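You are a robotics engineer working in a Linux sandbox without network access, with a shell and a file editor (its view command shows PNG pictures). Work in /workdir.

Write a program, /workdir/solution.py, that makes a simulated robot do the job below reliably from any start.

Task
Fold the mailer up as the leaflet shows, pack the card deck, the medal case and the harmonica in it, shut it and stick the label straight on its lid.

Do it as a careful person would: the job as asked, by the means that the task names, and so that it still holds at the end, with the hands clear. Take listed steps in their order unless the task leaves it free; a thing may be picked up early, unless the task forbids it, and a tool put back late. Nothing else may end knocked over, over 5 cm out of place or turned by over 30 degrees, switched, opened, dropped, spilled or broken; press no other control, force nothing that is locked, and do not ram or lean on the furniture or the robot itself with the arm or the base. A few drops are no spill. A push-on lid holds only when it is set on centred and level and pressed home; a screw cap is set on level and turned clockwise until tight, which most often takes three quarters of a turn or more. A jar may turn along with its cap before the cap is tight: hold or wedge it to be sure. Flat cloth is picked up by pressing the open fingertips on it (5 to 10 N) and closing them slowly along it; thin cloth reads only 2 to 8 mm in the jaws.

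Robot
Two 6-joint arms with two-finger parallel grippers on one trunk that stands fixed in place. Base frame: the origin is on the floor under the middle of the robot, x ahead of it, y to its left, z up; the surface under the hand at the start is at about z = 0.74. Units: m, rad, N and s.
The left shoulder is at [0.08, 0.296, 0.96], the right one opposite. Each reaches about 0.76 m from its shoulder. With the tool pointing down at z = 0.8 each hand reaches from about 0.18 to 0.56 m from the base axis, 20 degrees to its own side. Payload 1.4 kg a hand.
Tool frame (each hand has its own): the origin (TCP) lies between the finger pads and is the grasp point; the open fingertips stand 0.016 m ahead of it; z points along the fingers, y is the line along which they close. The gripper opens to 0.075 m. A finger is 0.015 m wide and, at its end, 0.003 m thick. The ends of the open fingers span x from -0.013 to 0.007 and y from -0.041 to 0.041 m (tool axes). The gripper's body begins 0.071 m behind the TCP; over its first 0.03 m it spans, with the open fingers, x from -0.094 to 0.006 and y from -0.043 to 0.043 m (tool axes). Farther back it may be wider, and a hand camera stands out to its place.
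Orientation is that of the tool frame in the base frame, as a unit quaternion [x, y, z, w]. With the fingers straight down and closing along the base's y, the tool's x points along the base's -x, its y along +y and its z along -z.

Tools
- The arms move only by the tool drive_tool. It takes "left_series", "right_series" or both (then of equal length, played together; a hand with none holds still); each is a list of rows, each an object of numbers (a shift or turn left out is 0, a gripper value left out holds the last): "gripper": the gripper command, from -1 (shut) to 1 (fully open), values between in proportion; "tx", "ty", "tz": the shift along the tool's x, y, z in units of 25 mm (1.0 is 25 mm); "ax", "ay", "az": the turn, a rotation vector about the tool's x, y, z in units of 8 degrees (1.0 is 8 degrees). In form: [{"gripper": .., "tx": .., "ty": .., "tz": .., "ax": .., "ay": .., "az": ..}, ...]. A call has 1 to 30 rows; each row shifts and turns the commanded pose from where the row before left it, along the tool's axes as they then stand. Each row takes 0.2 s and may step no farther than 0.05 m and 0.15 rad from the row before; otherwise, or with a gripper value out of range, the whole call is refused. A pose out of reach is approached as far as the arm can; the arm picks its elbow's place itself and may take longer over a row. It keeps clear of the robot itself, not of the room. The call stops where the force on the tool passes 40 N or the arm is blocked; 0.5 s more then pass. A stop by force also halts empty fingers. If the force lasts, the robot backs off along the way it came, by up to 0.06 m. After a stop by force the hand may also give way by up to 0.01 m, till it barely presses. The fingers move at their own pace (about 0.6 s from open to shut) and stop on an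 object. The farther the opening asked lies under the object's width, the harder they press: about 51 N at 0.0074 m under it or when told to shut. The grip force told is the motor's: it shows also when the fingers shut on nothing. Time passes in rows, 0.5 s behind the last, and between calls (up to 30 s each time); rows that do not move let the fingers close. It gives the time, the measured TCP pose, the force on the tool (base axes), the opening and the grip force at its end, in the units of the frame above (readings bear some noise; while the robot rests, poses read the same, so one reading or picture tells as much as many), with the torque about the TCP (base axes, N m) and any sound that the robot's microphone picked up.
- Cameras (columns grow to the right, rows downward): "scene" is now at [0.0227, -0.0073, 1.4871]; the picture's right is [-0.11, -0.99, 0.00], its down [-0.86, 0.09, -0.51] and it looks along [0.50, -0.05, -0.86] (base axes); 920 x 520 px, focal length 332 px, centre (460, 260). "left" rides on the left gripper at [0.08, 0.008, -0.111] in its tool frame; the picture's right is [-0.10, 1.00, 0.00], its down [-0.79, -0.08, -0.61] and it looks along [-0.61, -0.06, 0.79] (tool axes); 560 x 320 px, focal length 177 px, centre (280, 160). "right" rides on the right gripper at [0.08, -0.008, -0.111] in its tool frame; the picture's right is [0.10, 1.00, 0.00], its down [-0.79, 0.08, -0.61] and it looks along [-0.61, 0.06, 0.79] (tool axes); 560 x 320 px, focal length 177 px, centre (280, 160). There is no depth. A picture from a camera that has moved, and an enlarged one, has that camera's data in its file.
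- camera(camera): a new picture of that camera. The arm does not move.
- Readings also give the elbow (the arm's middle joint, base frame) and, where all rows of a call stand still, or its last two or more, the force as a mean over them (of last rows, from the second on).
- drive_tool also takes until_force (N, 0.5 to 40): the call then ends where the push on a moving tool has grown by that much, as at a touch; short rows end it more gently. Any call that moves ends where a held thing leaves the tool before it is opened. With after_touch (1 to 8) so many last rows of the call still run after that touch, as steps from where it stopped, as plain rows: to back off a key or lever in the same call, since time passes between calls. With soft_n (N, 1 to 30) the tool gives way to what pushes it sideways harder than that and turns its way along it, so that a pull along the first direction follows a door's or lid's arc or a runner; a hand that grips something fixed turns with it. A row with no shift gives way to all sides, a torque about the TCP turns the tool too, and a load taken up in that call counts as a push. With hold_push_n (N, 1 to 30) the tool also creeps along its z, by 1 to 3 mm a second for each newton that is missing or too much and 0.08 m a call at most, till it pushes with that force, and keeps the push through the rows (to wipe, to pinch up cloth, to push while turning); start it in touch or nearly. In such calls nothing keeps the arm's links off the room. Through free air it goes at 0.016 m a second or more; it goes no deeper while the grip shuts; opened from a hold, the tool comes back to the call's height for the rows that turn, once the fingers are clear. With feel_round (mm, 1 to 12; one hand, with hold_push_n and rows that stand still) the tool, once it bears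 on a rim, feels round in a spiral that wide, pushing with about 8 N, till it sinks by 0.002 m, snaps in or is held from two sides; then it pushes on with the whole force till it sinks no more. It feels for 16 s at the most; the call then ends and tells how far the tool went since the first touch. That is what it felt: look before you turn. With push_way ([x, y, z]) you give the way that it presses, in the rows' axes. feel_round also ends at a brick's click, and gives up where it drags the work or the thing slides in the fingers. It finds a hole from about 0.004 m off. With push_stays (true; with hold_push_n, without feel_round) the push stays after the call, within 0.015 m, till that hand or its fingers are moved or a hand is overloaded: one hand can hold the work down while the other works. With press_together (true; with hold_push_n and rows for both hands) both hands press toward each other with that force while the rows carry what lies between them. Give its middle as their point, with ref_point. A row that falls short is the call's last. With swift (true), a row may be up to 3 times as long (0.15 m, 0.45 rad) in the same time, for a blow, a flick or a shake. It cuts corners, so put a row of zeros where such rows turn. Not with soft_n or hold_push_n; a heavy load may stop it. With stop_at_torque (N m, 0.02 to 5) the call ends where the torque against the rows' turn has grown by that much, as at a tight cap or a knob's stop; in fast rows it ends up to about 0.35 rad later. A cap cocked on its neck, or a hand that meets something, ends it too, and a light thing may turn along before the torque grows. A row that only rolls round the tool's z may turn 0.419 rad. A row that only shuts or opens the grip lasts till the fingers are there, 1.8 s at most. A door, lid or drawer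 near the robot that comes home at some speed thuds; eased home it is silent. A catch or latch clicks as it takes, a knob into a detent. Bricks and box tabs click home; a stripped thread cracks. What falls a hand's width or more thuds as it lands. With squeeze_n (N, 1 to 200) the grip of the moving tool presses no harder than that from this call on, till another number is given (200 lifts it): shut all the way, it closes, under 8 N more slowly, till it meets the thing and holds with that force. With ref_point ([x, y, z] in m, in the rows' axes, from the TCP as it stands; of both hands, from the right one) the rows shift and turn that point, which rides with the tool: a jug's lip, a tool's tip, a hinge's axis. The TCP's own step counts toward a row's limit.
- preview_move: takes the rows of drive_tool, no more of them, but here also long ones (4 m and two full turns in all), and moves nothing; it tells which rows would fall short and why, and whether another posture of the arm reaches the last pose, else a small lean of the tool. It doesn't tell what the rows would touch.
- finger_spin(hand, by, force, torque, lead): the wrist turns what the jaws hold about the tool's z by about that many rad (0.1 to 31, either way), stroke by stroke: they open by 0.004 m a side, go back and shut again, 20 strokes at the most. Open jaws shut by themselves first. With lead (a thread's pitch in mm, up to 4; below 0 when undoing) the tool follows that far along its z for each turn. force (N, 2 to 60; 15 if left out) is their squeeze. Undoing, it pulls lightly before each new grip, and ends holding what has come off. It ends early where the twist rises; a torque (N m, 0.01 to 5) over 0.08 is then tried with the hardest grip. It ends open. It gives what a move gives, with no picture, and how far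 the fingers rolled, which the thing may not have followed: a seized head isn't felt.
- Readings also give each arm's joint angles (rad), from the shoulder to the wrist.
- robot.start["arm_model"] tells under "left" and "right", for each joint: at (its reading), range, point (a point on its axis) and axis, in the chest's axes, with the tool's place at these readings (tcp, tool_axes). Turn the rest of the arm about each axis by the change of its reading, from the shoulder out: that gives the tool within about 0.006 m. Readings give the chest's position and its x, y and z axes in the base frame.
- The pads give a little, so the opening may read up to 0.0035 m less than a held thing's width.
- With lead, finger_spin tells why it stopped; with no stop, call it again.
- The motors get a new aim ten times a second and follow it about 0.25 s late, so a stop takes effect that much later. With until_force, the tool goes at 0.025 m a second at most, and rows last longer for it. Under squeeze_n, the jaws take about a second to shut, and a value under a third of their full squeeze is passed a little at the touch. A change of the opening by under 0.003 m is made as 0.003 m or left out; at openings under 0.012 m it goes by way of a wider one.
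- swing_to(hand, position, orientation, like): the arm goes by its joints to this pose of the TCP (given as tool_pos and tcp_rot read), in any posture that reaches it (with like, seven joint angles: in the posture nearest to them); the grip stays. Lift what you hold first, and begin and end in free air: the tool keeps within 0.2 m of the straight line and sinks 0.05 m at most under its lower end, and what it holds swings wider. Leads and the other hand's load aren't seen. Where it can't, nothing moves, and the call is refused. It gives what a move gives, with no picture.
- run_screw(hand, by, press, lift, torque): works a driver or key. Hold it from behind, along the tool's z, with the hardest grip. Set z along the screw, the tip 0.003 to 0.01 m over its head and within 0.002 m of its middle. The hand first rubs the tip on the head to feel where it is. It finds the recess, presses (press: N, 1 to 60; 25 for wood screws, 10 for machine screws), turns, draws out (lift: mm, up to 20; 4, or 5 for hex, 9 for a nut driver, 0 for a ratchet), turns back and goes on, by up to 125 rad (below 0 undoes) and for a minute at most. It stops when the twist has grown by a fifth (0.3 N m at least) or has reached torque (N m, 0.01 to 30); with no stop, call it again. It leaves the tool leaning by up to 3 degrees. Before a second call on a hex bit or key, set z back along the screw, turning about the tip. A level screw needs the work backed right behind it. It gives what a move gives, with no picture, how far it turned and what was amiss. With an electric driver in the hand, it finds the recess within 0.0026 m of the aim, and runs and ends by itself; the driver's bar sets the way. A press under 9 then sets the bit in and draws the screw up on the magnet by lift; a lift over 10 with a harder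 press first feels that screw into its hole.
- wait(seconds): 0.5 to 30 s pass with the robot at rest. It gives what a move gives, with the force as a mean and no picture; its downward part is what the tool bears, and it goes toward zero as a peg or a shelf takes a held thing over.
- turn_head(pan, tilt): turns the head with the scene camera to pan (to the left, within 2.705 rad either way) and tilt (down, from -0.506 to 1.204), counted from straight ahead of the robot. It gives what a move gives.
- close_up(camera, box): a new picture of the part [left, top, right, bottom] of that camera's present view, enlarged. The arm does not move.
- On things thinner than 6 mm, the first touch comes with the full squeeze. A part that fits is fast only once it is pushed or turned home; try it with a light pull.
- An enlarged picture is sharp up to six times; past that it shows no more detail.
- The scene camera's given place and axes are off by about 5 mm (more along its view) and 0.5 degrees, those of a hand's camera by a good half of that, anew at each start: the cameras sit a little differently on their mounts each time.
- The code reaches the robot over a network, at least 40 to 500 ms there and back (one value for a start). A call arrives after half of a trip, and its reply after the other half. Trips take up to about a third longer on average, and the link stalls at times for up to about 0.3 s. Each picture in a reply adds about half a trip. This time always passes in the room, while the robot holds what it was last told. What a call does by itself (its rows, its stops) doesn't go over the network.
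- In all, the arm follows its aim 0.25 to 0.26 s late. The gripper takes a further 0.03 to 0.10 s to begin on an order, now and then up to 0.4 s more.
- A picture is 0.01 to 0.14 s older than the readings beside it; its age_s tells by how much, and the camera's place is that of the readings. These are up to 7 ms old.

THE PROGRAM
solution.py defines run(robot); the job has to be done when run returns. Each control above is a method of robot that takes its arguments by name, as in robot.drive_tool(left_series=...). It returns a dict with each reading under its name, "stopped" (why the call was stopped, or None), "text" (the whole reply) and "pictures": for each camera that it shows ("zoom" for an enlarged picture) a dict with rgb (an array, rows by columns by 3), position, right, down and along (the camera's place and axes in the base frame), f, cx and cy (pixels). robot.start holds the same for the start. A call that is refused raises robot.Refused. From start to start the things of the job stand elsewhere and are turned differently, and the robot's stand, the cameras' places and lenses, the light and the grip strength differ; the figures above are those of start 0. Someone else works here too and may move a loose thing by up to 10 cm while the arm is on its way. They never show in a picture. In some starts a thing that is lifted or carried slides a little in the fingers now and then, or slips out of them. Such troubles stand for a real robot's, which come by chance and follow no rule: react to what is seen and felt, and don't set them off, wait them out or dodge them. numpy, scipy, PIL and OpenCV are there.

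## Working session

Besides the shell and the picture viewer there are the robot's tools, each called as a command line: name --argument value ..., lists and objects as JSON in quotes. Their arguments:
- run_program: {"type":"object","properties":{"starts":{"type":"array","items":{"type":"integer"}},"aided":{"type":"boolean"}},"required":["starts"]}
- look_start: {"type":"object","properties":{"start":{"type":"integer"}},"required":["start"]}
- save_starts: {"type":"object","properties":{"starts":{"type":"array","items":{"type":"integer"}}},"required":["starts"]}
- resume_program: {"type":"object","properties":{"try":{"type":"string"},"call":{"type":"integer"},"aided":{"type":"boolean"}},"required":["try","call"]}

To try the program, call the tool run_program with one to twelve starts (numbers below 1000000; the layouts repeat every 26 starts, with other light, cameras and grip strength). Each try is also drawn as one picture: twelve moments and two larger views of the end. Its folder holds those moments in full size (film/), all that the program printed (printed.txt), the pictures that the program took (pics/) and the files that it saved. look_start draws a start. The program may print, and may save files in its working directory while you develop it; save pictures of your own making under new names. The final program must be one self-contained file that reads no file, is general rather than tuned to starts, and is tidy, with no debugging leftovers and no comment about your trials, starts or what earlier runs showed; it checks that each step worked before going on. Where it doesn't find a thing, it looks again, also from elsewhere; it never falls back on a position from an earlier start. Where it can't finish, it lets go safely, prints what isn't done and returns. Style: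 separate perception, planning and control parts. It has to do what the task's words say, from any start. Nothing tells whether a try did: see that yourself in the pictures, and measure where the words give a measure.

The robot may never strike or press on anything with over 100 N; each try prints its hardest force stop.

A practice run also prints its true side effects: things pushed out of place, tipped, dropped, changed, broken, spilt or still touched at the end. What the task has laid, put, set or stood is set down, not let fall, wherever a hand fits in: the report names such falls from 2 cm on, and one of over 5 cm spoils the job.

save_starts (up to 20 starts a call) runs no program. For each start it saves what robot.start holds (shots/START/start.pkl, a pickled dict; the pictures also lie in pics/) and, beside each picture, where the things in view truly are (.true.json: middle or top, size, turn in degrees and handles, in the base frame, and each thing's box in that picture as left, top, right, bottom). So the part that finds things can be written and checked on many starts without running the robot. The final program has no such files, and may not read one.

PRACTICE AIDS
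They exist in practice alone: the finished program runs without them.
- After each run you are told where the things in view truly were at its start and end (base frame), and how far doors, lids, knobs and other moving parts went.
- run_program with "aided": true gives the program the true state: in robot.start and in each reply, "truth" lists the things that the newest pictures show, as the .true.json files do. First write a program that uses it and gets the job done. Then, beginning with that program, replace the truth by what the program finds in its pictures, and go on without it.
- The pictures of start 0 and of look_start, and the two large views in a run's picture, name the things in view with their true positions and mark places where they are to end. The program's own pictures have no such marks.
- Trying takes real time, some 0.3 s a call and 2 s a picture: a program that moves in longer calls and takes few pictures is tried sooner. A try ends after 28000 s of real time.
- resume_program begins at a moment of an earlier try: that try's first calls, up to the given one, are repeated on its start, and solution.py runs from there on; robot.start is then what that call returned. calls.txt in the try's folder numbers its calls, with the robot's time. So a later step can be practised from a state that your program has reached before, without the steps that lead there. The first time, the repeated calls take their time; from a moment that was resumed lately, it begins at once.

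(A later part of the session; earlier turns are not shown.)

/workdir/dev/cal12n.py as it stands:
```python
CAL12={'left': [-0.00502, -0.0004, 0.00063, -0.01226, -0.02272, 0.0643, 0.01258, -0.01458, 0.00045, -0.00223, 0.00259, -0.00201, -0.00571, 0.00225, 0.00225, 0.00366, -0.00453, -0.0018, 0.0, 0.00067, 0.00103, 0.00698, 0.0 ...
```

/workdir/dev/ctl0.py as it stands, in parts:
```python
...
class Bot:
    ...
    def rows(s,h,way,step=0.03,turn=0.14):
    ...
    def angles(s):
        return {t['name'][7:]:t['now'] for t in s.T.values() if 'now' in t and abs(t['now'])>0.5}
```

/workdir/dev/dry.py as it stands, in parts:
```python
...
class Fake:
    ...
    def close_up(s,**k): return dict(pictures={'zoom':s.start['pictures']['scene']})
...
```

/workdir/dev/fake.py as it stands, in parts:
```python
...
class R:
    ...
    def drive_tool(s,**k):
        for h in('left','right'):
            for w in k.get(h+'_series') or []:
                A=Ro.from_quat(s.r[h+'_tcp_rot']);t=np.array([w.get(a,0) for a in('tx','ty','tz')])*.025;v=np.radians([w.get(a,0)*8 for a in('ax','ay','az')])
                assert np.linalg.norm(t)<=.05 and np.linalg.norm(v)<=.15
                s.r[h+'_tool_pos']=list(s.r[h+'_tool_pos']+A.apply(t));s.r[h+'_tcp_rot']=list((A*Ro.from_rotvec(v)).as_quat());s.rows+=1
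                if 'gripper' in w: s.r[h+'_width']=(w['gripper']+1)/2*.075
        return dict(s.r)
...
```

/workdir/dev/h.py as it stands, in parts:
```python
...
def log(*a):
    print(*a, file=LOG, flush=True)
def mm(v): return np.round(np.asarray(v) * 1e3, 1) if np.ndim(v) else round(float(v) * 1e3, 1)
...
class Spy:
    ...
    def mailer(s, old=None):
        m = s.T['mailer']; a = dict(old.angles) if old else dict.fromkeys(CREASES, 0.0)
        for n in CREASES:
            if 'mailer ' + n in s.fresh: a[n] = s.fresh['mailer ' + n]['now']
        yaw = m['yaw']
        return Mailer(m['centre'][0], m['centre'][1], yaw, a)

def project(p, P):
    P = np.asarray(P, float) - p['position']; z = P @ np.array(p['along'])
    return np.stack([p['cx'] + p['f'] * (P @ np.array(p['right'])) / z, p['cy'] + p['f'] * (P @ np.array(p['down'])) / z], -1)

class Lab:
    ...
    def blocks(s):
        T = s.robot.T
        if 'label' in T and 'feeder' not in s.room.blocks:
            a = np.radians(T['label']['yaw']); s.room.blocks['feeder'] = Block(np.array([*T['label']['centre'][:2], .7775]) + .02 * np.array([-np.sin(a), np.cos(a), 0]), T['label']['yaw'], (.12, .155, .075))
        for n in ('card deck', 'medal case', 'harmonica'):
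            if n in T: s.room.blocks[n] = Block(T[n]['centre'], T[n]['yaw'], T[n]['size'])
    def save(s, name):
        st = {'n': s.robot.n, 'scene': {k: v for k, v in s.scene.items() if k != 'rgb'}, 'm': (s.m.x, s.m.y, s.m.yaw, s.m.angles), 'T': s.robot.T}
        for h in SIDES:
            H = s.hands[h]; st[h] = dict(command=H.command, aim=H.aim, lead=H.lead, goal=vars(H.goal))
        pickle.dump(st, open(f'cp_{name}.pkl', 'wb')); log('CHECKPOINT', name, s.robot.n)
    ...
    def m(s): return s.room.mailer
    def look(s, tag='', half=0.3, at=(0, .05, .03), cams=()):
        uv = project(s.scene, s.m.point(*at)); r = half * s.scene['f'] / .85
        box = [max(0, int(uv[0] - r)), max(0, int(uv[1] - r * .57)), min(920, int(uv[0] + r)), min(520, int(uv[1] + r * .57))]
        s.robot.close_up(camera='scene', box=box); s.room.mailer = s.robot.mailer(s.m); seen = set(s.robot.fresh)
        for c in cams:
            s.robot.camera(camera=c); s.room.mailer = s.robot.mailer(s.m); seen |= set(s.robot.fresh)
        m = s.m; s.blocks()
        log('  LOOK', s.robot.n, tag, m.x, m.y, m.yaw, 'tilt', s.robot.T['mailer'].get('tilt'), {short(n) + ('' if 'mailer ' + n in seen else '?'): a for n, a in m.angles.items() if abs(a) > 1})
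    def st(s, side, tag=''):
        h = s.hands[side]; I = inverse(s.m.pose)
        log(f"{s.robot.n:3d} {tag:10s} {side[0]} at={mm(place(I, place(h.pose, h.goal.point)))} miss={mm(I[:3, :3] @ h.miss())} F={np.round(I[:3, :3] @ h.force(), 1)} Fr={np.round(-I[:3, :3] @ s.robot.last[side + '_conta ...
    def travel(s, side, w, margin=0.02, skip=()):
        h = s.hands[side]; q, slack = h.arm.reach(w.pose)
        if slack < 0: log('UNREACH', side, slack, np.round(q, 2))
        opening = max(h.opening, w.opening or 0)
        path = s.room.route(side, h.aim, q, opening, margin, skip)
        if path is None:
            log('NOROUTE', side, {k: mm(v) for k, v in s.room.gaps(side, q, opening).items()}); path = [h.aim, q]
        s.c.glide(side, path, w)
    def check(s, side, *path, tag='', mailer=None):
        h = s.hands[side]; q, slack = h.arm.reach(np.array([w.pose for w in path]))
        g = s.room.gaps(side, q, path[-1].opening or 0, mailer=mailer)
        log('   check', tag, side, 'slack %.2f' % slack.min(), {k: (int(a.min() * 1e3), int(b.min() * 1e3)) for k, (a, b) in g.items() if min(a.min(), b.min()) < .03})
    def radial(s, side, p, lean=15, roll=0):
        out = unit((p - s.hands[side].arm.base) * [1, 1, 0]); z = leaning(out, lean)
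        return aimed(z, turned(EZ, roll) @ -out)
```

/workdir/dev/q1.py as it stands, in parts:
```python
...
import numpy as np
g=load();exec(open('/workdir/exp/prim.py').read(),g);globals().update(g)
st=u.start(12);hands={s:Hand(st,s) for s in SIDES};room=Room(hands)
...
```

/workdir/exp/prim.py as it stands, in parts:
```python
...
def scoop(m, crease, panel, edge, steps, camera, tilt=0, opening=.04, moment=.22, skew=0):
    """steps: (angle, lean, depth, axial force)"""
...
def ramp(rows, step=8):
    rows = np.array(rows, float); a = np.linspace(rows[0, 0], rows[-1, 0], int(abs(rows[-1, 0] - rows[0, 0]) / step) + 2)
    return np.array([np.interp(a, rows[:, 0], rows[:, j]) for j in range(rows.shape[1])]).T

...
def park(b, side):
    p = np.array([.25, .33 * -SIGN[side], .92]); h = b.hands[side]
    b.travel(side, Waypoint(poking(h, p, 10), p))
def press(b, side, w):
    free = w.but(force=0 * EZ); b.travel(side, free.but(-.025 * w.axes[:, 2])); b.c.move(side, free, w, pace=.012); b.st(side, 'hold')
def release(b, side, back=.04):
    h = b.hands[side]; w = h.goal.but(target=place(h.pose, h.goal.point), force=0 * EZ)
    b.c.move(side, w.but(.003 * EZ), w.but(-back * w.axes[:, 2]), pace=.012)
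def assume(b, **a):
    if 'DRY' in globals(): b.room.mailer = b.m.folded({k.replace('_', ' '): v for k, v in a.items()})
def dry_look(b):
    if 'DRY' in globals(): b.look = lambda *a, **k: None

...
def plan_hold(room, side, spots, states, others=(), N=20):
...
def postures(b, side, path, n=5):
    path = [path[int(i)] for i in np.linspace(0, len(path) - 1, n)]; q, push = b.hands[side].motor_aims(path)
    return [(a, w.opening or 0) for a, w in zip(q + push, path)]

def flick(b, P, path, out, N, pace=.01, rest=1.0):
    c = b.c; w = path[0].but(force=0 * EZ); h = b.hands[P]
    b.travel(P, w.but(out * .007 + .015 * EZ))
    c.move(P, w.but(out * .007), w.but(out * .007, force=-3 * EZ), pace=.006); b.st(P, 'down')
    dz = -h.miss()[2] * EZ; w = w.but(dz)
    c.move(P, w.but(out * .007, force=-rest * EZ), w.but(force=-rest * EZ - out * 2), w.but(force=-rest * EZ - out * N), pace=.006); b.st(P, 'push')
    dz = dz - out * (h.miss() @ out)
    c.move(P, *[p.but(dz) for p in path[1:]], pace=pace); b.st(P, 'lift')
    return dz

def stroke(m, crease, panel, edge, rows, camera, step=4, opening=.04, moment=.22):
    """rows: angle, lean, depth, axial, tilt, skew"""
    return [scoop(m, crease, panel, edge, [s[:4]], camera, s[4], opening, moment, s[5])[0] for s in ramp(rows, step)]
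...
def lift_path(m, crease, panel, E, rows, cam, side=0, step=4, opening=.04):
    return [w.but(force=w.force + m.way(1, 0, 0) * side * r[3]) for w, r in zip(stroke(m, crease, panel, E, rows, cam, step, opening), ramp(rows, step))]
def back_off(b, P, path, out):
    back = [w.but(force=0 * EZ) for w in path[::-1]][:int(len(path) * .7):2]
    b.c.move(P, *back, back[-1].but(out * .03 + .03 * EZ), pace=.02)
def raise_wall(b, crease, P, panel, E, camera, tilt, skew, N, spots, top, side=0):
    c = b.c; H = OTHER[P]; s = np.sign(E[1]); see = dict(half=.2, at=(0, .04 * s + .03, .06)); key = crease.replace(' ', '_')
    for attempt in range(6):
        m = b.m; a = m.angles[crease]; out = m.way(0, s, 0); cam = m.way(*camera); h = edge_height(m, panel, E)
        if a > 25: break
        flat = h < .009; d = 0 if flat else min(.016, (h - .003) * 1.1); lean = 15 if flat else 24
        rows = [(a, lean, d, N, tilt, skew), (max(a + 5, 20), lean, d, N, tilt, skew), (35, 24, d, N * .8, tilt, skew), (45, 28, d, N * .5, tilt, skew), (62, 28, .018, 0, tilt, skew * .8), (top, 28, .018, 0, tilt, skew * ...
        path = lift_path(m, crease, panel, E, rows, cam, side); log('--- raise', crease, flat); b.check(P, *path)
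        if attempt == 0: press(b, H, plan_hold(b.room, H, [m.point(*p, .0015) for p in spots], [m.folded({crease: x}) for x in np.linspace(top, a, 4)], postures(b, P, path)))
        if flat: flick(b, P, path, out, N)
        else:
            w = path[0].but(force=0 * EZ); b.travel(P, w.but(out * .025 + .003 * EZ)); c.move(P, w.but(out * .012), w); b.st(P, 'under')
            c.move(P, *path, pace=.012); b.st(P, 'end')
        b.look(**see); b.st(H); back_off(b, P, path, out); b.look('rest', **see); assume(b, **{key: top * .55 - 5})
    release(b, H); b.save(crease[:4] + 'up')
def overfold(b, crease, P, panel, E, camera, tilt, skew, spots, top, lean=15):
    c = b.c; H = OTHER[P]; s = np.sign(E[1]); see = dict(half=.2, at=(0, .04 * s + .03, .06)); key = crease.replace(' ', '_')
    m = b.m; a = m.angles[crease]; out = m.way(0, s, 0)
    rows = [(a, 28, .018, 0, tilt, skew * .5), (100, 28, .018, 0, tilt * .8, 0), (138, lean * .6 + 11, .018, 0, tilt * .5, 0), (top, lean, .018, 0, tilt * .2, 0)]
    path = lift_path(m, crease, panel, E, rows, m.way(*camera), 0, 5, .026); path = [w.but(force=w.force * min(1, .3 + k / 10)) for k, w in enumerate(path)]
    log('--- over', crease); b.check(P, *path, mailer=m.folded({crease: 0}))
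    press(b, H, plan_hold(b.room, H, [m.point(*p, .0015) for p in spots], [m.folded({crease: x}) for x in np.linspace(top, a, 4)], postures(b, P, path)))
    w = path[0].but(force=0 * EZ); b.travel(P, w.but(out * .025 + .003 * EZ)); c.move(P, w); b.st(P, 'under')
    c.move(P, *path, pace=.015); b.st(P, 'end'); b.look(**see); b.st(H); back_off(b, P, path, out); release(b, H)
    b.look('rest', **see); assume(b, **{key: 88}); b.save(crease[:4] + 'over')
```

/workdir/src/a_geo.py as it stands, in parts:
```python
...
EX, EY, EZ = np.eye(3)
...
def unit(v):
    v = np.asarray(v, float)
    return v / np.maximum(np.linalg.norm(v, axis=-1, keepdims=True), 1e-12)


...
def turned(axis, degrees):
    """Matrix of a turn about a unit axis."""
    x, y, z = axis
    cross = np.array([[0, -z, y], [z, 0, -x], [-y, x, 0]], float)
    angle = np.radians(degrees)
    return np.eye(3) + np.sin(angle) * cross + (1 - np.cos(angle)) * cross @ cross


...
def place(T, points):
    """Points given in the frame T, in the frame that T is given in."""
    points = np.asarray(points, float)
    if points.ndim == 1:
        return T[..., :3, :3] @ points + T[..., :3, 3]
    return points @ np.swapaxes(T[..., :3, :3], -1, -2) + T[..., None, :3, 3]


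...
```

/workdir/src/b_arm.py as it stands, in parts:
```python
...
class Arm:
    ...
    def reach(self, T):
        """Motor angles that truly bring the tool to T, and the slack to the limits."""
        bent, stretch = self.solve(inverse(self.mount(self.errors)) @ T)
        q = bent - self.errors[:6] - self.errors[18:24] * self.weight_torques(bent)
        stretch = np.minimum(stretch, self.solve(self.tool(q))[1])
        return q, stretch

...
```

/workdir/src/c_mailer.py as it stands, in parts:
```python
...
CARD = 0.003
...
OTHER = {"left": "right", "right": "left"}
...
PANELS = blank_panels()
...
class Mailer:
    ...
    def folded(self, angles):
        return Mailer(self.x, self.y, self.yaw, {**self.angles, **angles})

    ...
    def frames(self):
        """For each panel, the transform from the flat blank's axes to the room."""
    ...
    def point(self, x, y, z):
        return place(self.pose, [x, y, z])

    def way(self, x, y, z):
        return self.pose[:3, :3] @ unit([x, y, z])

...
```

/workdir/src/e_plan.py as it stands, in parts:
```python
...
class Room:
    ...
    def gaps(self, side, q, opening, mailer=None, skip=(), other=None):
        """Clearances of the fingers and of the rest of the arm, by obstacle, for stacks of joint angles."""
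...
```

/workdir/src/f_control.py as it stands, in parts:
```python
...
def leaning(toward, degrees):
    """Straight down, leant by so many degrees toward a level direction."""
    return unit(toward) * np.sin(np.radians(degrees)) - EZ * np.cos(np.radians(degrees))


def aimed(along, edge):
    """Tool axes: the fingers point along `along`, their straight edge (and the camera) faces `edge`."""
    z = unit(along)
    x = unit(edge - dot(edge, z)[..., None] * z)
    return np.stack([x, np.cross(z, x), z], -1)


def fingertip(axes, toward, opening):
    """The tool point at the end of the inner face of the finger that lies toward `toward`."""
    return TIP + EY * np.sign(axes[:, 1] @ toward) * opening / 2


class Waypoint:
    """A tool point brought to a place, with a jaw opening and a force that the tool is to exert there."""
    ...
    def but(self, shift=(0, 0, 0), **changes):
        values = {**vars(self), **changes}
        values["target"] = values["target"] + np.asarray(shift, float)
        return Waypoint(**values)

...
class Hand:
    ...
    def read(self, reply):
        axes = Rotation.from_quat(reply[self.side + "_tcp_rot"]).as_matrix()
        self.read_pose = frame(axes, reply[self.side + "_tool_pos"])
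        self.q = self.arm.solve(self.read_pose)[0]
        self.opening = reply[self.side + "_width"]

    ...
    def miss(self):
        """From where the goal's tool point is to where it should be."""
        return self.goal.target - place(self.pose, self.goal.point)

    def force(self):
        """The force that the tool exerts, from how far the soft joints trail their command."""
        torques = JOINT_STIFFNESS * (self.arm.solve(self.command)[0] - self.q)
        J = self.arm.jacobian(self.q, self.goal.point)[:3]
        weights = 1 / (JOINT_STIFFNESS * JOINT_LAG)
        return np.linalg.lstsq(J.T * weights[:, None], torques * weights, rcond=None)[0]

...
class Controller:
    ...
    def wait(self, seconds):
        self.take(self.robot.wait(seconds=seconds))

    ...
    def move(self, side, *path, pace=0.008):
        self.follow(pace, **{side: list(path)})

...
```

View /workdir/dev/t.png

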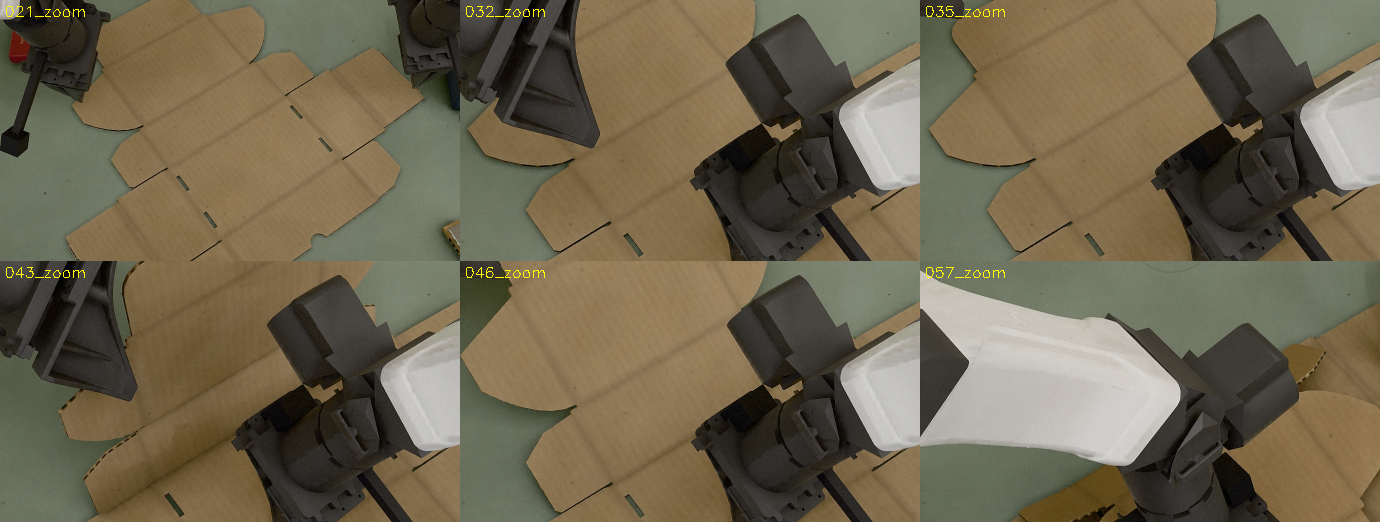

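```bash
cd /workdir
cat > exp/flick3.py <<'E'
def run(robot):
    b = Lab(robot, CAL12); c = b.c; dry_look(b)
    m = b.m; P, H = 'left', 'right'; out = m.way(0, 1, 0); h = b.hands[P]
    W = ('left lid wing', (-.104, .234), 24, .36); E = ('left back ear', (-.114, .1287), 5, .07)
    press(b, H, plan_hold(b.room, H, [m.point(-.02, -.03, .0015)], [m.folded({'back wall': 60})], postures(b, P, scoop(m, 'back wall', E[0], E[1], [(0, 15, 0, 9), (11, 15, 0, 9)], m.way(-1, 0, 0), 0), 2)))
    for what, tilt, lean, N, down, top in ((W, 33, 15, 5, 1, 17), (W, 33, 15, 5, 3, 17), (W, 33, 6, 5, 3, 17), (W, 33, 24, 5, 3, 17), (E, 0, 15, 8, 3, 12), (E, 30, 15, 8, 3, 12), (E, 0, 6, 8, 3, 12)):
        path = lift_path(m, 'back wall', what[0], what[1], [(0, lean, 0, N, tilt, what[2]), (top, lean, 0, N, tilt, what[2])], m.way(-1, 0, 0), what[3], 3)
        b.check(P, *path); res = []; w0 = path[0].but(force=0 * EZ); push = unit(path[0].force); gap = .006 if what is W else .003
        if b.hands[P].arm.reach(w0.pose)[1] < .05: continue
        for k in range(3):
            b.travel(P, w0.but(out * gap + .012 * EZ)); c.move(P, w0.but(out * gap), w0.but(out * gap, force=-3 * EZ), pace=.006)
            dz = -h.miss()[2] * EZ; w = w0.but(dz); z0 = dz[2]
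            c.move(P, w.but(out * gap, force=-down * EZ), w.but(force=-down * EZ + push * (down + 2.5)), w.but(force=-.5 * EZ + push * N), pace=.006)
            e = h.miss(); dz = dz - out * (e @ out)
            c.move(P, *[p.but(dz) for p in path[1:]], pace=.01); c.wait(1.5)
            res.append((mm(z0), mm(e @ out), mm(-e[2]), mm(h.miss() @ out), round(float(-h.force() @ out), 1)))
            c.move(P, *[p.but(dz, force=p.force * .5) for p in path[::-3]], w0.but(out * gap + .012 * EZ), pace=.012)
        b.look(half=.12, at=(-.03, .15, 0)); log('---', what[0], tilt, lean, N, down, [tuple(map(float, r)) for r in res])
E
dev/mk prim+flick3 12 21:dragged
```

```text
   check holdplan right 60 score 0.025 F 20 [ 0.11  0.63 -0.77] [-0.53  0.72  1.94  0.03  2.12  0.07] [-20.  -30.    1.5]
   check  left slack 1.01 {'table': (0, 51), 'mailer': (0, 72)}
   check  left slack 1.01 {'table': (0, 51), 'mailer': (0, 72)}
   check  left slack 1.13 {'table': (0, 50), 'mailer': (0, 73)}
   check  left slack 0.85 {'table': (0, 51), 'mailer': (0, 72)}
   check  left slack 0.51 {'table': (0, 78), 'mailer': (0, 75)}
   check  left slack 1.02 {'table': (0, 58), 'mailer': (0, 71)}
   check  left slack 0.65 {'table': (0, 82), 'mailer': (0, 79)}
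 rows 918
resume runs/021_start12 call 14
```

resume_program --try "021_start12" --call 14 --aided true

```text
start 12: the program crashed; ended at 188 s after 71 calls; force stops 1, the hardest at 40 N; side effects: keepsake box is still touched; picture: runs/028_start12/film.png
truly, at the start (base frame, m): mailer middle [0.41, 0.033, 0.741], turned -87.0 degrees; card deck middle [0.47, 0.441, 0.748], turned -139.0 degrees; mailer inside top [0.414, 0.033, 0.743], turned -87.0 degrees; medal case middle [0.597, 0.334, 0.748], turned -174.0 degrees; harmonica middle [0.296, -0.266, 0.748], turned -151.0 degrees; label middle [0.524, -0.319, 0.815], turned -88.0 degrees; mailer left front ear middle [0.31, 0.15, 0.741], turned to -0.0 degrees (shut 90.0, open 0.0); mailer left wall top middle [0.402, 0.208, 0.741], turned to 0.0 degrees (shut 90.0, open 0.0); mailer left inner wall middle [0.4, 0.247, 0.741], turned to 0.0 degrees (shut 90.0, open 0.0); mailer left outer wall middle [0.403, 0.168, 0.741], turned to -0.0 degrees (shut 90.0, open 0.0); mailer right front ear middle [0.321, -0.093, 0.741], turned to -0.0 degrees (shut 90.0, open 0.0); mailer front wall middle [0.315, 0.029, 0.741], turned to -0.0 degrees (shut 90.0, open 0.0); mailer left back ear middle [0.498, 0.159, 0.741], turned to 0.0 degrees (shut 90.0, open 0.0); mailer right outer wall middle [0.416, -0.102, 0.741], turned to -0.0 degrees (shut 90.0, open 0.0); mailer right wall top middle [0.418, -0.142, 0.741], turned to 0.0 degrees (shut 90.0, open 0.0); mailer back wall middle [0.505, 0.037, 0.741], turned to -0.0 degrees (shut 90.0, open 0.0)
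truly, at the end (base frame, m): mailer middle [0.414, 0.005, 0.741], turned -51.0 degrees; card deck middle [0.47, 0.441, 0.748], turned -139.0 degrees; mailer inside top [0.417, 0.007, 0.743], turned -51.0 degrees; medal case middle [0.597, 0.334, 0.748], turned -174.0 degrees; harmonica middle [0.296, -0.266, 0.748], turned -151.0 degrees; mailer front wall middle [0.34, -0.055, 0.742], turned to 0.4 degrees (shut 90.0, open 0.0); mailer left lid wing middle [0.49, 0.212, 0.742], turned to 0.8 degrees (shut 90.0, open 0.0); mailer left front ear middle [0.265, 0.04, 0.742], turned to 0.0 degrees (shut 90.0, open 0.0); mailer left outer wall middle [0.33, 0.11, 0.742], turned to 0.0 degrees (shut 90.0, open 0.0); mailer lid middle [0.562, 0.123, 0.742], turned to -0.6 degrees (shut 90.0, open 0.0); mailer left back ear middle [0.412, 0.158, 0.742], turned to -0.0 degrees (shut 90.0, open 0.0); mailer back wall middle [0.489, 0.064, 0.742], turned to 0.3 degrees (shut 90.0, open 0.0); mailer tuck flap middle [0.632, 0.179, 0.742], turned to 0.3 degrees (shut 90.0, open 0.0); mailer right front ear middle [0.416, -0.149, 0.742], turned to 0.0 degrees (shut 90.0, open 0.0); mailer right outer wall middle [0.498, -0.101, 0.742], turned to 0.0 degrees (shut 90.0, open 0.0); mailer left wall top middle [0.305, 0.141, 0.742], turned to 0.1 degrees (shut 90.0, open 0.0)
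truly, parts that move: mailer left front ear turns from 90 (shut) to 0 (open) degrees: -0 at the start, -0 to -0 on the way, 0 at the end; mailer left wall top turns from 90 (shut) to 0 (open) degrees: 0 at the start, 0 to 0.1 on the way, 0.1 at the end; mailer left inner wall turns from 90 (shut) to 0 (open) degrees: 0 at the start, 0 to 0 on the way, 0 at the end; mailer left outer wall turns from 90 (shut) to 0 (open) degrees: -0 at the start, -0 to 0.1 on the way, 0 at the end; mailer right front ear turns from 90 (shut) to 0 (open) degrees: -0 at the start, -0 to -0 on the way, 0 at the end; mailer front wall turns from 90 (shut) to 0 (open) degrees: -0 at the start, -0 to 0.4 on the way, 0.4 at the end; mailer left back ear turns from 90 (shut) to 0 (open) degrees: 0 at the start, 0 to 0 on the way, -0 at the end; mailer right outer wall turns from 90 (shut) to 0 (open) degrees: -0 at the start, -0 to -0 on the way, 0 at the end
Traceback (most recent call last):
  File "solution.py", line 869, in run
    c.move(P, *[p.but(dz, force=p.force * .5) for p in path[::-3]], w0.but(out * gap + .012 * EZ), pace=.012)
    ~~~~~~^^^^^^^^^^^^^^^^^^^^^^^^^^^^^^^^^^^^^^^^^^^^^^^^^^^^^^^^^^^^^^^^^^^^^^^^^^^^^^^^^^^^^^^^^^^^^^^^^^^
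  File "solution.py", line 598, in move
    self.follow(pace, **{side: list(path)})
    ~~~~~~~~~~~^^^^^^^^^^^^^^^^^^^^^^^^^^^^
  File "solution.py", line 547, in follow
    self.play({side: (*self.hands[side].motor_aims(path), path) for side, path in fine.items()})
    ~~~~~~~~~^^^^^^^^^^^^^^^^^^^^^^^^^^^^^^^^^^^^^^^^^^^^^^^^^^^^^^^^^^^^^^^^^^^^^^^^^^^^^^^^^^^
  File "solution.py", line 583, in play
    raise Setback("a move was stopped: " + reply["stopped"])
<run_path>.Setback: a move was stopped: stopped in row 3 (right hand): the force on the tool passed its limit at 40 N (the readings are from after the stop); the commanded pose is now the measured one
```

```bash
cd /workdir && dev/lg
```

```text
/workdir/runs/028_start12
 16 hold       r at=[-17.1 -32.6   0.6] miss=[-2.9  2.6  0.9] F=[ -1.3   1.5 -21.3] Fr=[ -2.    3.  -22.3] w=0.0
  LOOK 35  0.414 0.004 -51.0 tilt 0 {'LLW': 1.3}
--- left lid wing 33 15 5 1 [(-0.5, -0.0, 0.9, 0.8, 5.3), (-0.4, -0.4, 0.6, 0.6, 5.7), (-0.5, 0.1, 0.8, 0.4, 5.5)]
  LOOK 54  0.414 0.004 -51.0 tilt 0 {'LLW': 1.3}
--- left lid wing 33 15 5 3 [(-0.1, -0.5, 0.7, 0.6, 5.4), (-0.2, 0.1, 0.6, 0.7, 5.5), (-0.4, -0.2, 0.7, 0.9, 5.2)]
  LOOK 73  0.414 0.004 -51.0 tilt 0 {'LLW': 1.3}
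--- left lid wing 33 6 5 3 [(-1.1, -0.2, 0.7, 0.9, 5.4), (-1.1, -0.1, 0.7, 0.8, 5.8), (-1.1, -0.5, 0.6, 1.2, 5.9)]
   TEXT 85 stops so far: 1, the hardest at 40 N
   TEXT 85 stopped in row 3 (right hand): the force on the tool passed its limit at 40 N (the readings are from after the stop); the commanded pose is now the measured one
   STOP 85 stopped in row 3 (right hand): the force on the tool passed its limit at 40 N (the readings are from after the stop); the commanded pose is now the measured one
```

```bash
cd /workdir && ls runs/028*/film runs/028*/ && tail -5 runs/028*/calls.txt && python3 -c "
import cv2,glob,numpy as np
f=sorted(glob.glob('runs/028*/film/*.png'))
ims=[cv2.imread(x) for x in (f[2],f[-1])];print(ims[0].shape)
cv2.imwrite('dev/t.png',np.hstack([cv2.resize(i,(690,int(690*i.shape[0]/i.shape[1]))) for i in ims]))"
```

```text
runs/028_start12/:
calls.txt
film
film.png
log.txt
pics
printed.txt
solution.py

runs/028_start12/film:
00_35s.png
01_47s.png
02_60s.png
03_73s.png
04_87s.png
05_100s.png
06_107s.png
07_121s.png
08_135s.png
09_151s.png
10_171s.png
11_188s.png
81 179.0 s drive_tool
82 182.1 s drive_tool
83 184.3 s drive_tool
84 186.5 s wait
85 187.8 s drive_tool
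(400, 640, 3)
```

View /workdir/dev/t.png

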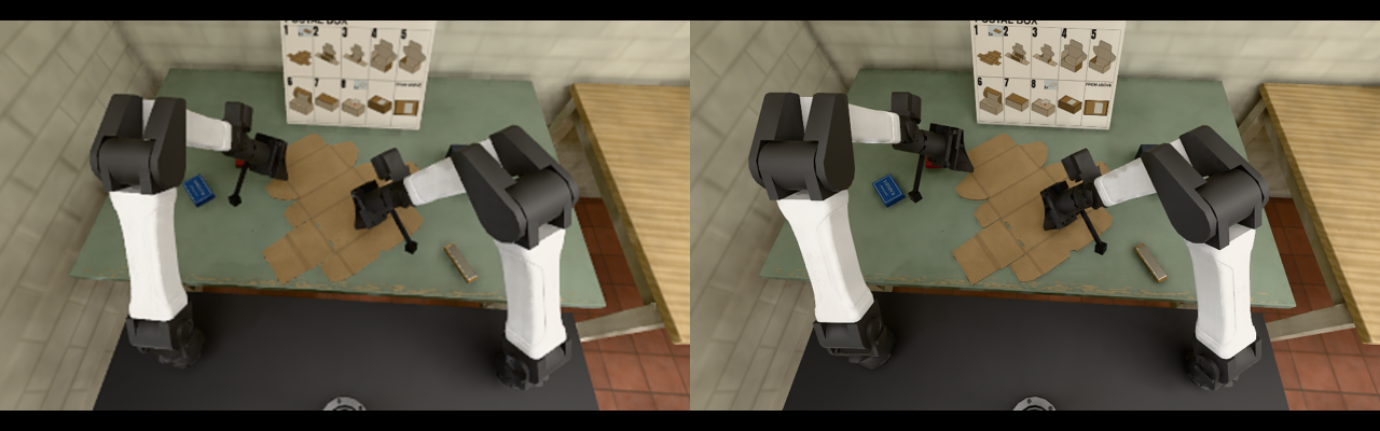

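```bash
cd /workdir && cat > solution.py <<'E'
def run(robot):
    s = robot.start
    print({k: s[k] for k in s if k.startswith('right_')})
    for i in range(6):
        r = robot.wait(seconds=1); print(r['right_contact_force'], r['right_tool_pos'], r['stopped'])
    for i in range(6):
        r = robot.drive_tool(left_series=[{'tz': -.1}]); print(r['right_contact_force'], r['right_tool_pos'], r['stopped'])
E
```

```text
(no output)
```

resume_program --try "028_start12" --call 84 --aided true

```text
start 12: the program ran to its end; ended at 202 s after 12 calls; force stops 0; side effects: keepsake box is still touched; picture: runs/029_start12/film.png
truly, at the start (base frame, m): mailer middle [0.41, 0.033, 0.741], turned -87.0 degrees; card deck middle [0.47, 0.441, 0.748], turned -139.0 degrees; mailer inside top [0.414, 0.033, 0.743], turned -87.0 degrees; medal case middle [0.597, 0.334, 0.748], turned -174.0 degrees; harmonica middle [0.296, -0.266, 0.748], turned -151.0 degrees; label middle [0.524, -0.319, 0.815], turned -88.0 degrees; mailer left front ear middle [0.31, 0.15, 0.741], turned to -0.0 degrees (shut 90.0, open 0.0); mailer left wall top middle [0.402, 0.208, 0.741], turned to 0.0 degrees (shut 90.0, open 0.0); mailer left inner wall middle [0.4, 0.247, 0.741], turned to 0.0 degrees (shut 90.0, open 0.0); mailer left outer wall middle [0.403, 0.168, 0.741], turned to -0.0 degrees (shut 90.0, open 0.0); mailer right front ear middle [0.321, -0.093, 0.741], turned to -0.0 degrees (shut 90.0, open 0.0); mailer front wall middle [0.315, 0.029, 0.741], turned to -0.0 degrees (shut 90.0, open 0.0); mailer left back ear middle [0.498, 0.159, 0.741], turned to 0.0 degrees (shut 90.0, open 0.0); mailer right outer wall middle [0.416, -0.102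, 0.741], turned to -0.0 degrees (shut 90.0, open 0.0); mailer right wall top middle [0.418, -0.142, 0.741], turned to 0.0 degrees (shut 90.0, open 0.0); mailer back wall middle [0.505, 0.037, 0.741], turned to -0.0 degrees (shut 90.0, open 0.0)
truly, at the end (base frame, m): mailer middle [0.414, 0.004, 0.741], turned -51.0 degrees; card deck middle [0.47, 0.441, 0.748], turned -139.0 degrees; mailer inside top [0.417, 0.007, 0.743], turned -51.0 degrees; medal case middle [0.597, 0.334, 0.748], turned -174.0 degrees; harmonica middle [0.296, -0.266, 0.748], turned -151.0 degrees; mailer front wall middle [0.34, -0.055, 0.742], turned to 0.4 degrees (shut 90.0, open 0.0); mailer left lid wing middle [0.49, 0.212, 0.742], turned to 0.9 degrees (shut 90.0, open 0.0); mailer left back ear middle [0.411, 0.158, 0.742], turned to -0.0 degrees (shut 90.0, open 0.0); mailer left front ear middle [0.265, 0.04, 0.742], turned to 0.0 degrees (shut 90.0, open 0.0); mailer left outer wall middle [0.33, 0.11, 0.742], turned to 0.1 degrees (shut 90.0, open 0.0); mailer back wall middle [0.489, 0.064, 0.742], turned to 0.4 degrees (shut 90.0, open 0.0); mailer lid middle [0.562, 0.123, 0.742], turned to -0.6 degrees (shut 90.0, open 0.0); mailer right front ear middle [0.416, -0.149, 0.742], turned to 0.0 degrees (shut 90.0, open 0.0); mailer right outer wall middle [0.498, -0.101, 0.742], turned to 0.0 degrees (shut 90.0, open 0.0); mailer left wall top middle [0.305, 0.141, 0.742], turned to 0.1 degrees (shut 90.0, open 0.0); mailer tuck flap middle [0.632, 0.179, 0.742], turned to 0.2 degrees (shut 90.0, open 0.0)
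truly, parts that move: mailer left front ear turns from 90 (shut) to 0 (open) degrees: -0 at the start, -0 to -0 on the way, 0 at the end; mailer left wall top turns from 90 (shut) to 0 (open) degrees: 0 at the start, 0 to 0.1 on the way, 0.1 at the end; mailer left inner wall turns from 90 (shut) to 0 (open) degrees: 0 at the start, 0 to 0 on the way, 0 at the end; mailer left outer wall turns from 90 (shut) to 0 (open) degrees: -0 at the start, -0 to 0.1 on the way, 0.1 at the end; mailer right front ear turns from 90 (shut) to 0 (open) degrees: -0 at the start, -0 to -0 on the way, 0 at the end; mailer front wall turns from 90 (shut) to 0 (open) degrees: -0 at the start, -0 to 0.4 on the way, 0.4 at the end; mailer left back ear turns from 90 (shut) to 0 (open) degrees: 0 at the start, 0 to 0 on the way, -0 at the end; mailer right outer wall turns from 90 (shut) to 0 (open) degrees: -0 at the start, -0 to -0 on the way, 0 at the end
{'right_tool_pos': [0.376, -0.0205, 0.7546], 'right_tcp_rot': [-0.33, 0.885, 0.295, 0.144], 'right_contact_force': [-2.3, -1.8, 22.1], 'right_mean force': [-1.86, -2.66, 22.87], 'right_wrist_torque': [0.12, -0.15, -0.01], 'right_width': 0.0, 'right_grip_force': 43.8, 'right_joint angles': [0.531, 0.716, 0.0, 1.934, 0.058, 1.045, -0.065], 'right_elbow': [0.2271, -0.2019, 1.159]}
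[-1.5, -2.4, 23.5] [0.376, -0.0205, 0.7546] None
[-1.8, -3.1, 23.4] [0.376, -0.0205, 0.7546] None
[-2.7, -2.8, 22.8] [0.376, -0.0205, 0.7546] None
[-2.0, -2.5, 23.0] [0.376, -0.0205, 0.7546] None
[-2.2, -2.5, 23.3] [0.376, -0.0205, 0.7546] None
[-1.4, -3.3, 22.9] [0.376, -0.0205, 0.7546] None
[-0.9, -2.7, 23.4] [0.3761, -0.0206, 0.7546] None
[-1.3, -3.0, 23.6] [0.3761, -0.0206, 0.7545] None
[-0.9, -1.9, 22.8] [0.3761, -0.0206, 0.7545] None
[-0.3, -3.3, 23.5] [0.3761, -0.0206, 0.7545] None
[-2.1, -3.1, 22.4] [0.3761, -0.0206, 0.7545] None
[-2.1, -3.1, 22.0] [0.3761, -0.0205, 0.7545] None
```

```bash
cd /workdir
python3 - <<'E'
s=open('dev/h.py').read()
s=s.replace("def look(s, tag='', half=0.3, at=(0, .05, .03), cams=()):","def look(s, tag='', half=0.3, at=(0, .05, .03), cams=(), need=()):")
s=s.replace("        m = s.m; s.blocks()\n","""        for n in need:
            if 'mailer ' + n not in seen:
                uv = project(s.scene, place(s.m.folded({n: need[n]}).frames()[n], PANELS[n].corners.mean(0)))
                s.robot.close_up(camera='scene', box=[int(uv[0] - 25), int(uv[1] - 14), int(uv[0] + 25), int(uv[1] + 14)])
                s.room.mailer = s.robot.mailer(s.m.folded({n: need[n]})); seen |= set(s.robot.fresh)
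        m = s.m; s.blocks()
""")
s=s.replace("        m = s.T['mailer']; a =","        m = s.T['mailer']; a =")
s=s.replace("    def radial(s,","""    def check2(s, side, path, states, tag='', skip=()):
        h = s.hands[side]; worst = {}; slack = 9
        for k in np.unique(np.linspace(0, len(path) - 1, 10).astype(int)):
            q, sl = h.arm.reach(path[k].pose); slack = min(slack, sl)
            for n, v in s.room.gaps(side, q, path[k].opening or 0, mailer=states[k], skip=['arm', *skip]).items():
                for j in (0, 1):
                    if v[j] < worst.get((n, j), (.02,))[0]: worst[n, j] = (v[j], k)
        log('   check2', tag, side, len(path), 'slack %.2f' % slack, {n + '.' + 'fb'[j]: (int(v * 1e3), int(k)) for (n, j), (v, k) in worst.items()})
    def radial(s,""")
open('dev/h.py','w').write(s)
s=open('exp/prim.py').read()
i=s.index('def flick');j=s.index('def stroke')
s=s[:i]+'''def flick(b, P, path, out, N=0, pace=.01, gap=.006):
    c = b.c; w = path[0].but(force=0 * EZ); h = b.hands[P]; N = np.linalg.norm(path[0].force); push = unit(path[0].force)
    b.travel(P, w.but(out * gap + .012 * EZ))
    c.move(P, w.but(out * gap), w.but(out * gap, force=-3 * EZ), pace=.006)
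    dz = -h.miss()[2] * EZ; w = w.but(dz)
    c.move(P, w.but(force=-3 * EZ + push * 5.5), w.but(force=-.5 * EZ + push * N), pace=.006); b.st(P, 'push')
    dz = dz - out * (h.miss() @ out)
    c.move(P, *[p.but(dz) for p in path[1:]], pace=pace); b.st(P, 'lift')
    return dz

def shove(m, crease, panel, rows, camera, step=5, moment=.22):
    """Shut fingers on the outer face. rows: angle, lean, tilt, x, y (edge point), depth, share of the moment"""
    path, states = [], []; P = PANELS[crease]; inward = -(m.frames()[P.parent][:3, :3] @ P.outward)
    for angle, lean, tilt, x, y, depth, share in ramp(rows, step):
        s = m.folded({crease: angle}); F = s.frames(); T = F[panel]; R = F[crease][:3, :3]
        corner = place(T, [x, y, -CARD / 2]); along, normal = R @ P.outward, R @ EZ
        A = aimed(leaning(inward, lean), camera) @ turned(EY, -tilt)
        tip = corner + leaning(inward, lean - 17) * depth if lean - 17 + angle < 90 else corner - along * depth
        lever = (tip - place(F[crease], P.hinge)) @ along
        path.append(Waypoint(A, tip, fingertip(A, inward, .006) + EX * .005 * np.clip(tilt / 10, -1, 1), 0, normal * moment * share / lever)); states.append(s)
    return path, states

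'''+s[j:]
i=s.index('def overfold')
s=s[:i]+'''def overfold(b, crease, P, panel, camera, rows, spots):
    c = b.c; H = OTHER[P]; s = np.sign(rows[0][4]); see = dict(half=.2, at=(0, .04 * s + .03, .06)); key = crease.replace(' ', '_')
    m = b.m; a = m.angles[crease]; out = m.way(0, s, 0); top = rows[-1][0]
    path, states = shove(m, crease, panel, [(a, *rows[0][1:])] + [r for r in rows[1:] if r[0] > a + 5], m.way(*camera))
    log('--- over', crease); b.check2(P, path, states)
    press(b, H, plan_hold(b.room, H, [m.point(*p, .0015) for p in spots], [m.folded({crease: x}) for x in np.linspace(top, a, 4)], postures(b, P, path), 16))
    w = path[0].but(force=0 * EZ); b.travel(P, w.but(out * .025 + .003 * EZ)); c.move(P, w); b.st(P, 'under')
    n = int(len(path) * .55); c.move(P, *path[:n], pace=.015); b.st(P, 'mid'); b.look(**see, need={crease: 100})
    c.move(P, *path[n:], pace=.015); b.st(P, 'end'); b.look(**see, cams=[P]); b.st(H); back_off(b, P, path, out); release(b, H)
    b.look('rest', **see, need={crease: 88}); assume(b, **{key: 88}); b.save(crease[:4] + 'over')
'''
s=s.replace("b.look('rest', **see); assume(b, **{key: top * .55 - 5})","b.look('rest', **see, need={crease: 35}); assume(b, **{key: top * .55 - 5})")
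s=s.replace("lean = 15 if flat else 24","lean = 10 if flat else 24").replace("postures(b, P, path)))\n        if flat","postures(b, P, path), 18))\n        if flat")
open('exp/prim.py','w').write(s)
open('exp/walls1.py','w').write('''def run(robot):
    b = Lab(robot, CAL12); c = b.c; dry_look(b)
    A = ('back wall', 'left', 'left lid wing', (-.104, .234), (-1, 0, 0), 33, 24)
    raise_wall(b, *A, 5, [(-.04, -.02), (-.02, -.03), (0, -.04), (-.04, -.045)], 90, .36)
    overfold(b, *A[:3], A[4], [(0, 32, 30, -.104, .234, .018, 0), (80, 32, 30, -.104, .234, .018, .8), (100, 32, 25, -.1, .234, .022, 1), (130, 28, 15, -.07, .234, .08, 1.3), (168, 20, 5, -.07, .234, .085, 1.6)], [(.19, 0), (.21, 0), (.19, .03)])
    if b.m.angles['back wall'] < 75 or b.m.angles['lid'] > 12: return
    raise_wall(b, 'front wall', 'right', 'front wall', (.07, -.1315), (1, 0, 0), 26, 0, 7, [(-.08, 0), (-.06, -.02), (-.08, -.015), (-.08, -.03)], 80)
    if b.m.angles['front wall'] < 25: return
    overfold(b, 'front wall', 'right', 'front wall', (1, 0, 0), [(0, 35, 0, .03, -.1315, .018, 0), (80, 32, 0, .03, -.1315, .016, .8), (165, 28, 0, .03, -.1315, .014, 1.6)], [(-.165, .03), (-.19, 0), (-.21, 0)])
    park(b, 'left'); park(b, 'right'); b.look('all'); b.save('walls')
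''')
E
dev/mk prim+walls1 12 21:dragged
```

```text
   check  left slack 0.62 {'table': (0, 51), 'mailer': (0, 72)}
   check holdplan right 60 score 0.025 F 18 [ 0.09  0.49 -0.87] [-0.64  0.7   1.88  0.22  1.96  0.08] [-40.  -45.    1.5]
   check2  left 26 slack 0.32 {'mailer.f': (-8, 0), 'mailer.b': (18, 2), 'table.f': (19, 25)}
   check holdplan right 60 score 0.025 F 16 [ 0.25  0.43 -0.87] [-0.16  1.11  1.11  0.63  2.   -0.31] [190.   30.    1.5]
   check  right slack 0.14 {'table': (0, 67), 'feeder': (135, 16), 'mailer': (0, 77)}
   check holdplan left 60 score 0.016 F 18 [ 0.09 -0.49 -0.87] [ 0.65  0.52  2.16  0.05  1.23 -0.73] [-80.  -30.    1.5]
   check2  right 27 slack 0.44 {'mailer.f': (-1, 26), 'table.f': (15, 26)}
   check holdplan left 60 score 0.025 F 16 [-0.17 -0.3  -0.94] [0.22 0.58 2.19 0.5  1.25 0.63] [-210.    -0.     1.5]
 rows 490
resume runs/021_start12 call 14
```

resume_program --try "021_start12" --call 14 --aided true

```text
start 12: the program ran to its end; ended at 116 s after 33 calls; force stops 0; side effects: none; picture: runs/030_start12/film.png
truly, at the start (base frame, m): mailer middle [0.41, 0.033, 0.741], turned -87.0 degrees; card deck middle [0.47, 0.441, 0.748], turned -139.0 degrees; mailer inside top [0.414, 0.033, 0.743], turned -87.0 degrees; medal case middle [0.597, 0.334, 0.748], turned -174.0 degrees; harmonica middle [0.296, -0.266, 0.748], turned -151.0 degrees; label middle [0.524, -0.319, 0.815], turned -88.0 degrees; mailer left front ear middle [0.31, 0.15, 0.741], turned to -0.0 degrees (shut 90.0, open 0.0); mailer left wall top middle [0.402, 0.208, 0.741], turned to 0.0 degrees (shut 90.0, open 0.0); mailer left inner wall middle [0.4, 0.247, 0.741], turned to 0.0 degrees (shut 90.0, open 0.0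); mailer left outer wall middle [0.403, 0.168, 0.741], turned to -0.0 degrees (shut 90.0, open 0.0); mailer right front ear middle [0.321, -0.093, 0.741], turned to -0.0 degrees (shut 90.0, open 0.0); mailer front wall middle [0.315, 0.029, 0.741], turned to -0.0 degrees (shut 90.0, open 0.0); mailer left back ear middle [0.498, 0.159, 0.741], turned to 0.0 degrees (shut 90.0, open 0.0); mailer right outer wall middle [0.416, -0.102, 0.741], turned to -0.0 degrees (shut 90.0, open 0.0); mailer right wall top middle [0.418, -0.142, 0.741], turned to 0.0 degrees (shut 90.0, open 0.0); mailer back wall middle [0.505, 0.037, 0.741], turned to -0.0 degrees (shut 90.0, open 0.0)
truly, at the end (base frame, m): mailer middle [0.413, 0.002, 0.741], turned -51.0 degrees; card deck middle [0.47, 0.441, 0.748], turned -139.0 degrees; mailer inside top [0.416, 0.005, 0.743], turned -51.0 degrees; medal case middle [0.597, 0.334, 0.748], turned -174.0 degrees; harmonica middle [0.296, -0.266, 0.748], turned -151.0 degrees; label middle [0.524, -0.319, 0.815], turned -88.0 degrees; mailer right inner wall middle [0.547, -0.164, 0.742], turned to 0.2 degrees (shut 90.0, open 0.0); mailer right wall top middle [0.523, -0.134, 0.742], turned to -0.2 degrees (shut 90.0, open 0.0); mailer right outer wall middle [0.498, -0.103, 0.742], turned to 0.0 degrees (shut 90.0, open 0.0); mailer left lid wing middle [0.386, 0.128, 0.868], turned to 1.4 degrees (shut 90.0, open 0.0); mailer right back ear middle [0.541, -0.05, 0.776], turned to -1.9 degrees (shut 90.0, open 0.0); mailer right front ear middle [0.416, -0.151, 0.743], turned to 0.8 degrees (shut 90.0, open 0.0); mailer right lid wing middle [0.53, -0.05, 0.868], turned to -0.0 degrees (shut 90.0, open 0.0); mailer tuck flap middle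 [0.441, 0.025, 0.956], turned to -1.2 degrees (shut 90.0, open 0.0); mailer lid middle [0.459, 0.039, 0.869], turned to 26.1 degrees (shut 90.0, open 0.0); label feeder middle [0.562, -0.318, 0.777], turned -88.0 degrees
truly, parts that move: mailer left front ear turns from 90 (shut) to 0 (open) degrees: -0 at the start, -0 to -0 on the way, 0 at the end; mailer left wall top turns from 90 (shut) to 0 (open) degrees: 0 at the start, 0 to 0.1 on the way, 0.1 at the end; mailer left inner wall turns from 90 (shut) to 0 (open) degrees: 0 at the start, 0 to 0 on the way, -0 at the end; mailer left outer wall turns from 90 (shut) to 0 (open) degrees: -0 at the start, -0 to 0.5 on the way, 0 at the end; mailer right front ear turns from 90 (shut) to 0 (open) degrees: -0 at the start, -0 to 0.8 on the way, 0.8 at the end; mailer front wall turns from 90 (shut) to 0 (open) degrees: -0 at the start, -0 to 2.7 on the way, 1.3 at the end; mailer left back ear turns from 90 (shut) to 0 (open) degrees: 0 at the start, -12.8 to 0 on the way, -1.9 at the end; mailer right outer wall turns from 90 (shut) to 0 (open) degrees: -0 at the start, -0 to 0.5 on the way, 0 at the end
```

```bash
cd /workdir && dev/lg | cut -c1-150
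```

```text
/workdir/runs/030_start12
--- raise back wall True
 16 hold       r at=[-37.7 -48.8   0.4] miss=[-2.3  3.8  1.1] F=[ -0.9   0.9 -19. ] Fr=[ -1.4   1.5 -20.7] w=0.0
 19 push       l at=[-101.2  232.4   -1.5] miss=[-2.8  1.6 -0.6] F=[ 1.1 -4.7 -0.2] Fr=[ 1.2 -4.8 -1.9] w=40.3
 21 lift       l at=[-106.4   52.   156.6] miss=[ 2.4  6.9 -0.2] F=[-0.6 -0.   0.4] Fr=[-0.9 -0.4  0.3] w=40.1
  LOOK 22  0.413 0.002 -51.0 tilt 0 {'FW': 1.1, 'BW': 2.2}
 22            r at=[-37.8 -48.7   0.5] miss=[-2.2  3.7  1. ] F=[ -0.9   0.9 -19.1] Fr=[  0.1   1.7 -21.2] w=0.0
  LOOK 24 rest 0.413 0.002 -51.0 tilt 0 {'FW': 1.1, 'BW': 2.2}
--- raise back wall True
 27 push       l at=[-106.1  229.7   -1.8] miss=[2.1 4.2 0.2] F=[ 2.9 -4.1 -2.8] Fr=[ 4.7 -0.9 -3.3] w=40.3
 29 lift       l at=[-103.9   56.   149.7] miss=[-0.2 -0.7 -0.4] F=[-1.  -1.2  0.7] Fr=[2.6 0.6 0.7] w=40.1
  LOOK 30  0.413 0.002 -51.0 tilt 2 {'FW': 1.9, 'BW': 84.7, 'LID': 8.0, 'LLW': 4.2}
 30            r at=[-37.8 -48.8   0.6] miss=[-2.2  3.8  0.9] F=[ -0.9   0.9 -19. ] Fr=[ -0.8   2.3 -20.3] w=0.0
  LOOK 32 rest 0.413 0.002 -51.0 tilt 0 {'FW': 1.3, 'BW': 34.3, 'LLW': 1.4}
CHECKPOINT backup 33
--- over back wall
 35 hold       r at=[191.2  26.5  -0.2] miss=[-1.2  3.5  1.7] F=[ -0.5   1.2 -17.1] Fr=[  2.5   2.8 -18.2] w=0.0
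 37 under      l at=[-106.   201.5   80.7] miss=[ 2.  -2.6  0.5] F=[ 0.8 -0.7 -1. ] Fr=[-2.5 -7.  -0.1] w=0.0
 38 mid        l at=[-97.7  22.  140.5] miss=[1.3 2.8 1.5] F=[-0.3 -1.1 -0.3] Fr=[-0.2 -2.3 -0.6] w=0.0
  LOOK 40  0.413 0.002 -51.0 tilt 0 {'FW?': 1.3, 'BW?': 100, 'LID': 5.3, 'TF': -1.4, 'LLW': 3.8}
 41 end        l at=[-75.6 -30.6  37.6] miss=[  5.5   1.7 -18. ] F=[  1.   -1.8 -10.1] Fr=[  1.2  -1.1 -10.3] w=0.0
  LOOK 43  0.413 0.002 -51.0 tilt 0 {'FW?': 1.3, 'BW': 142.9, 'LID': 52.1, 'TF?': -1.4, 'LBE': -12.8, 'LLW': 1.4, 'RBE': -12.8}
 43            r at=[190.1  27.1  -0.2] miss=[-0.1  2.9  1.7] F=[ -0.4   1.3 -17.2] Fr=[  0.9   1.9 -17.1] w=0.0
  LOOK 47 rest 0.413 0.002 -51.0 tilt 0 {'FW?': 1.3, 'BW?': 88, 'LID': 26.1, 'TF': -1.2, 'LBE?': -12.8, 'LLW': 1.4, 'RBE': -1.9}
CHECKPOINT backover 47
```

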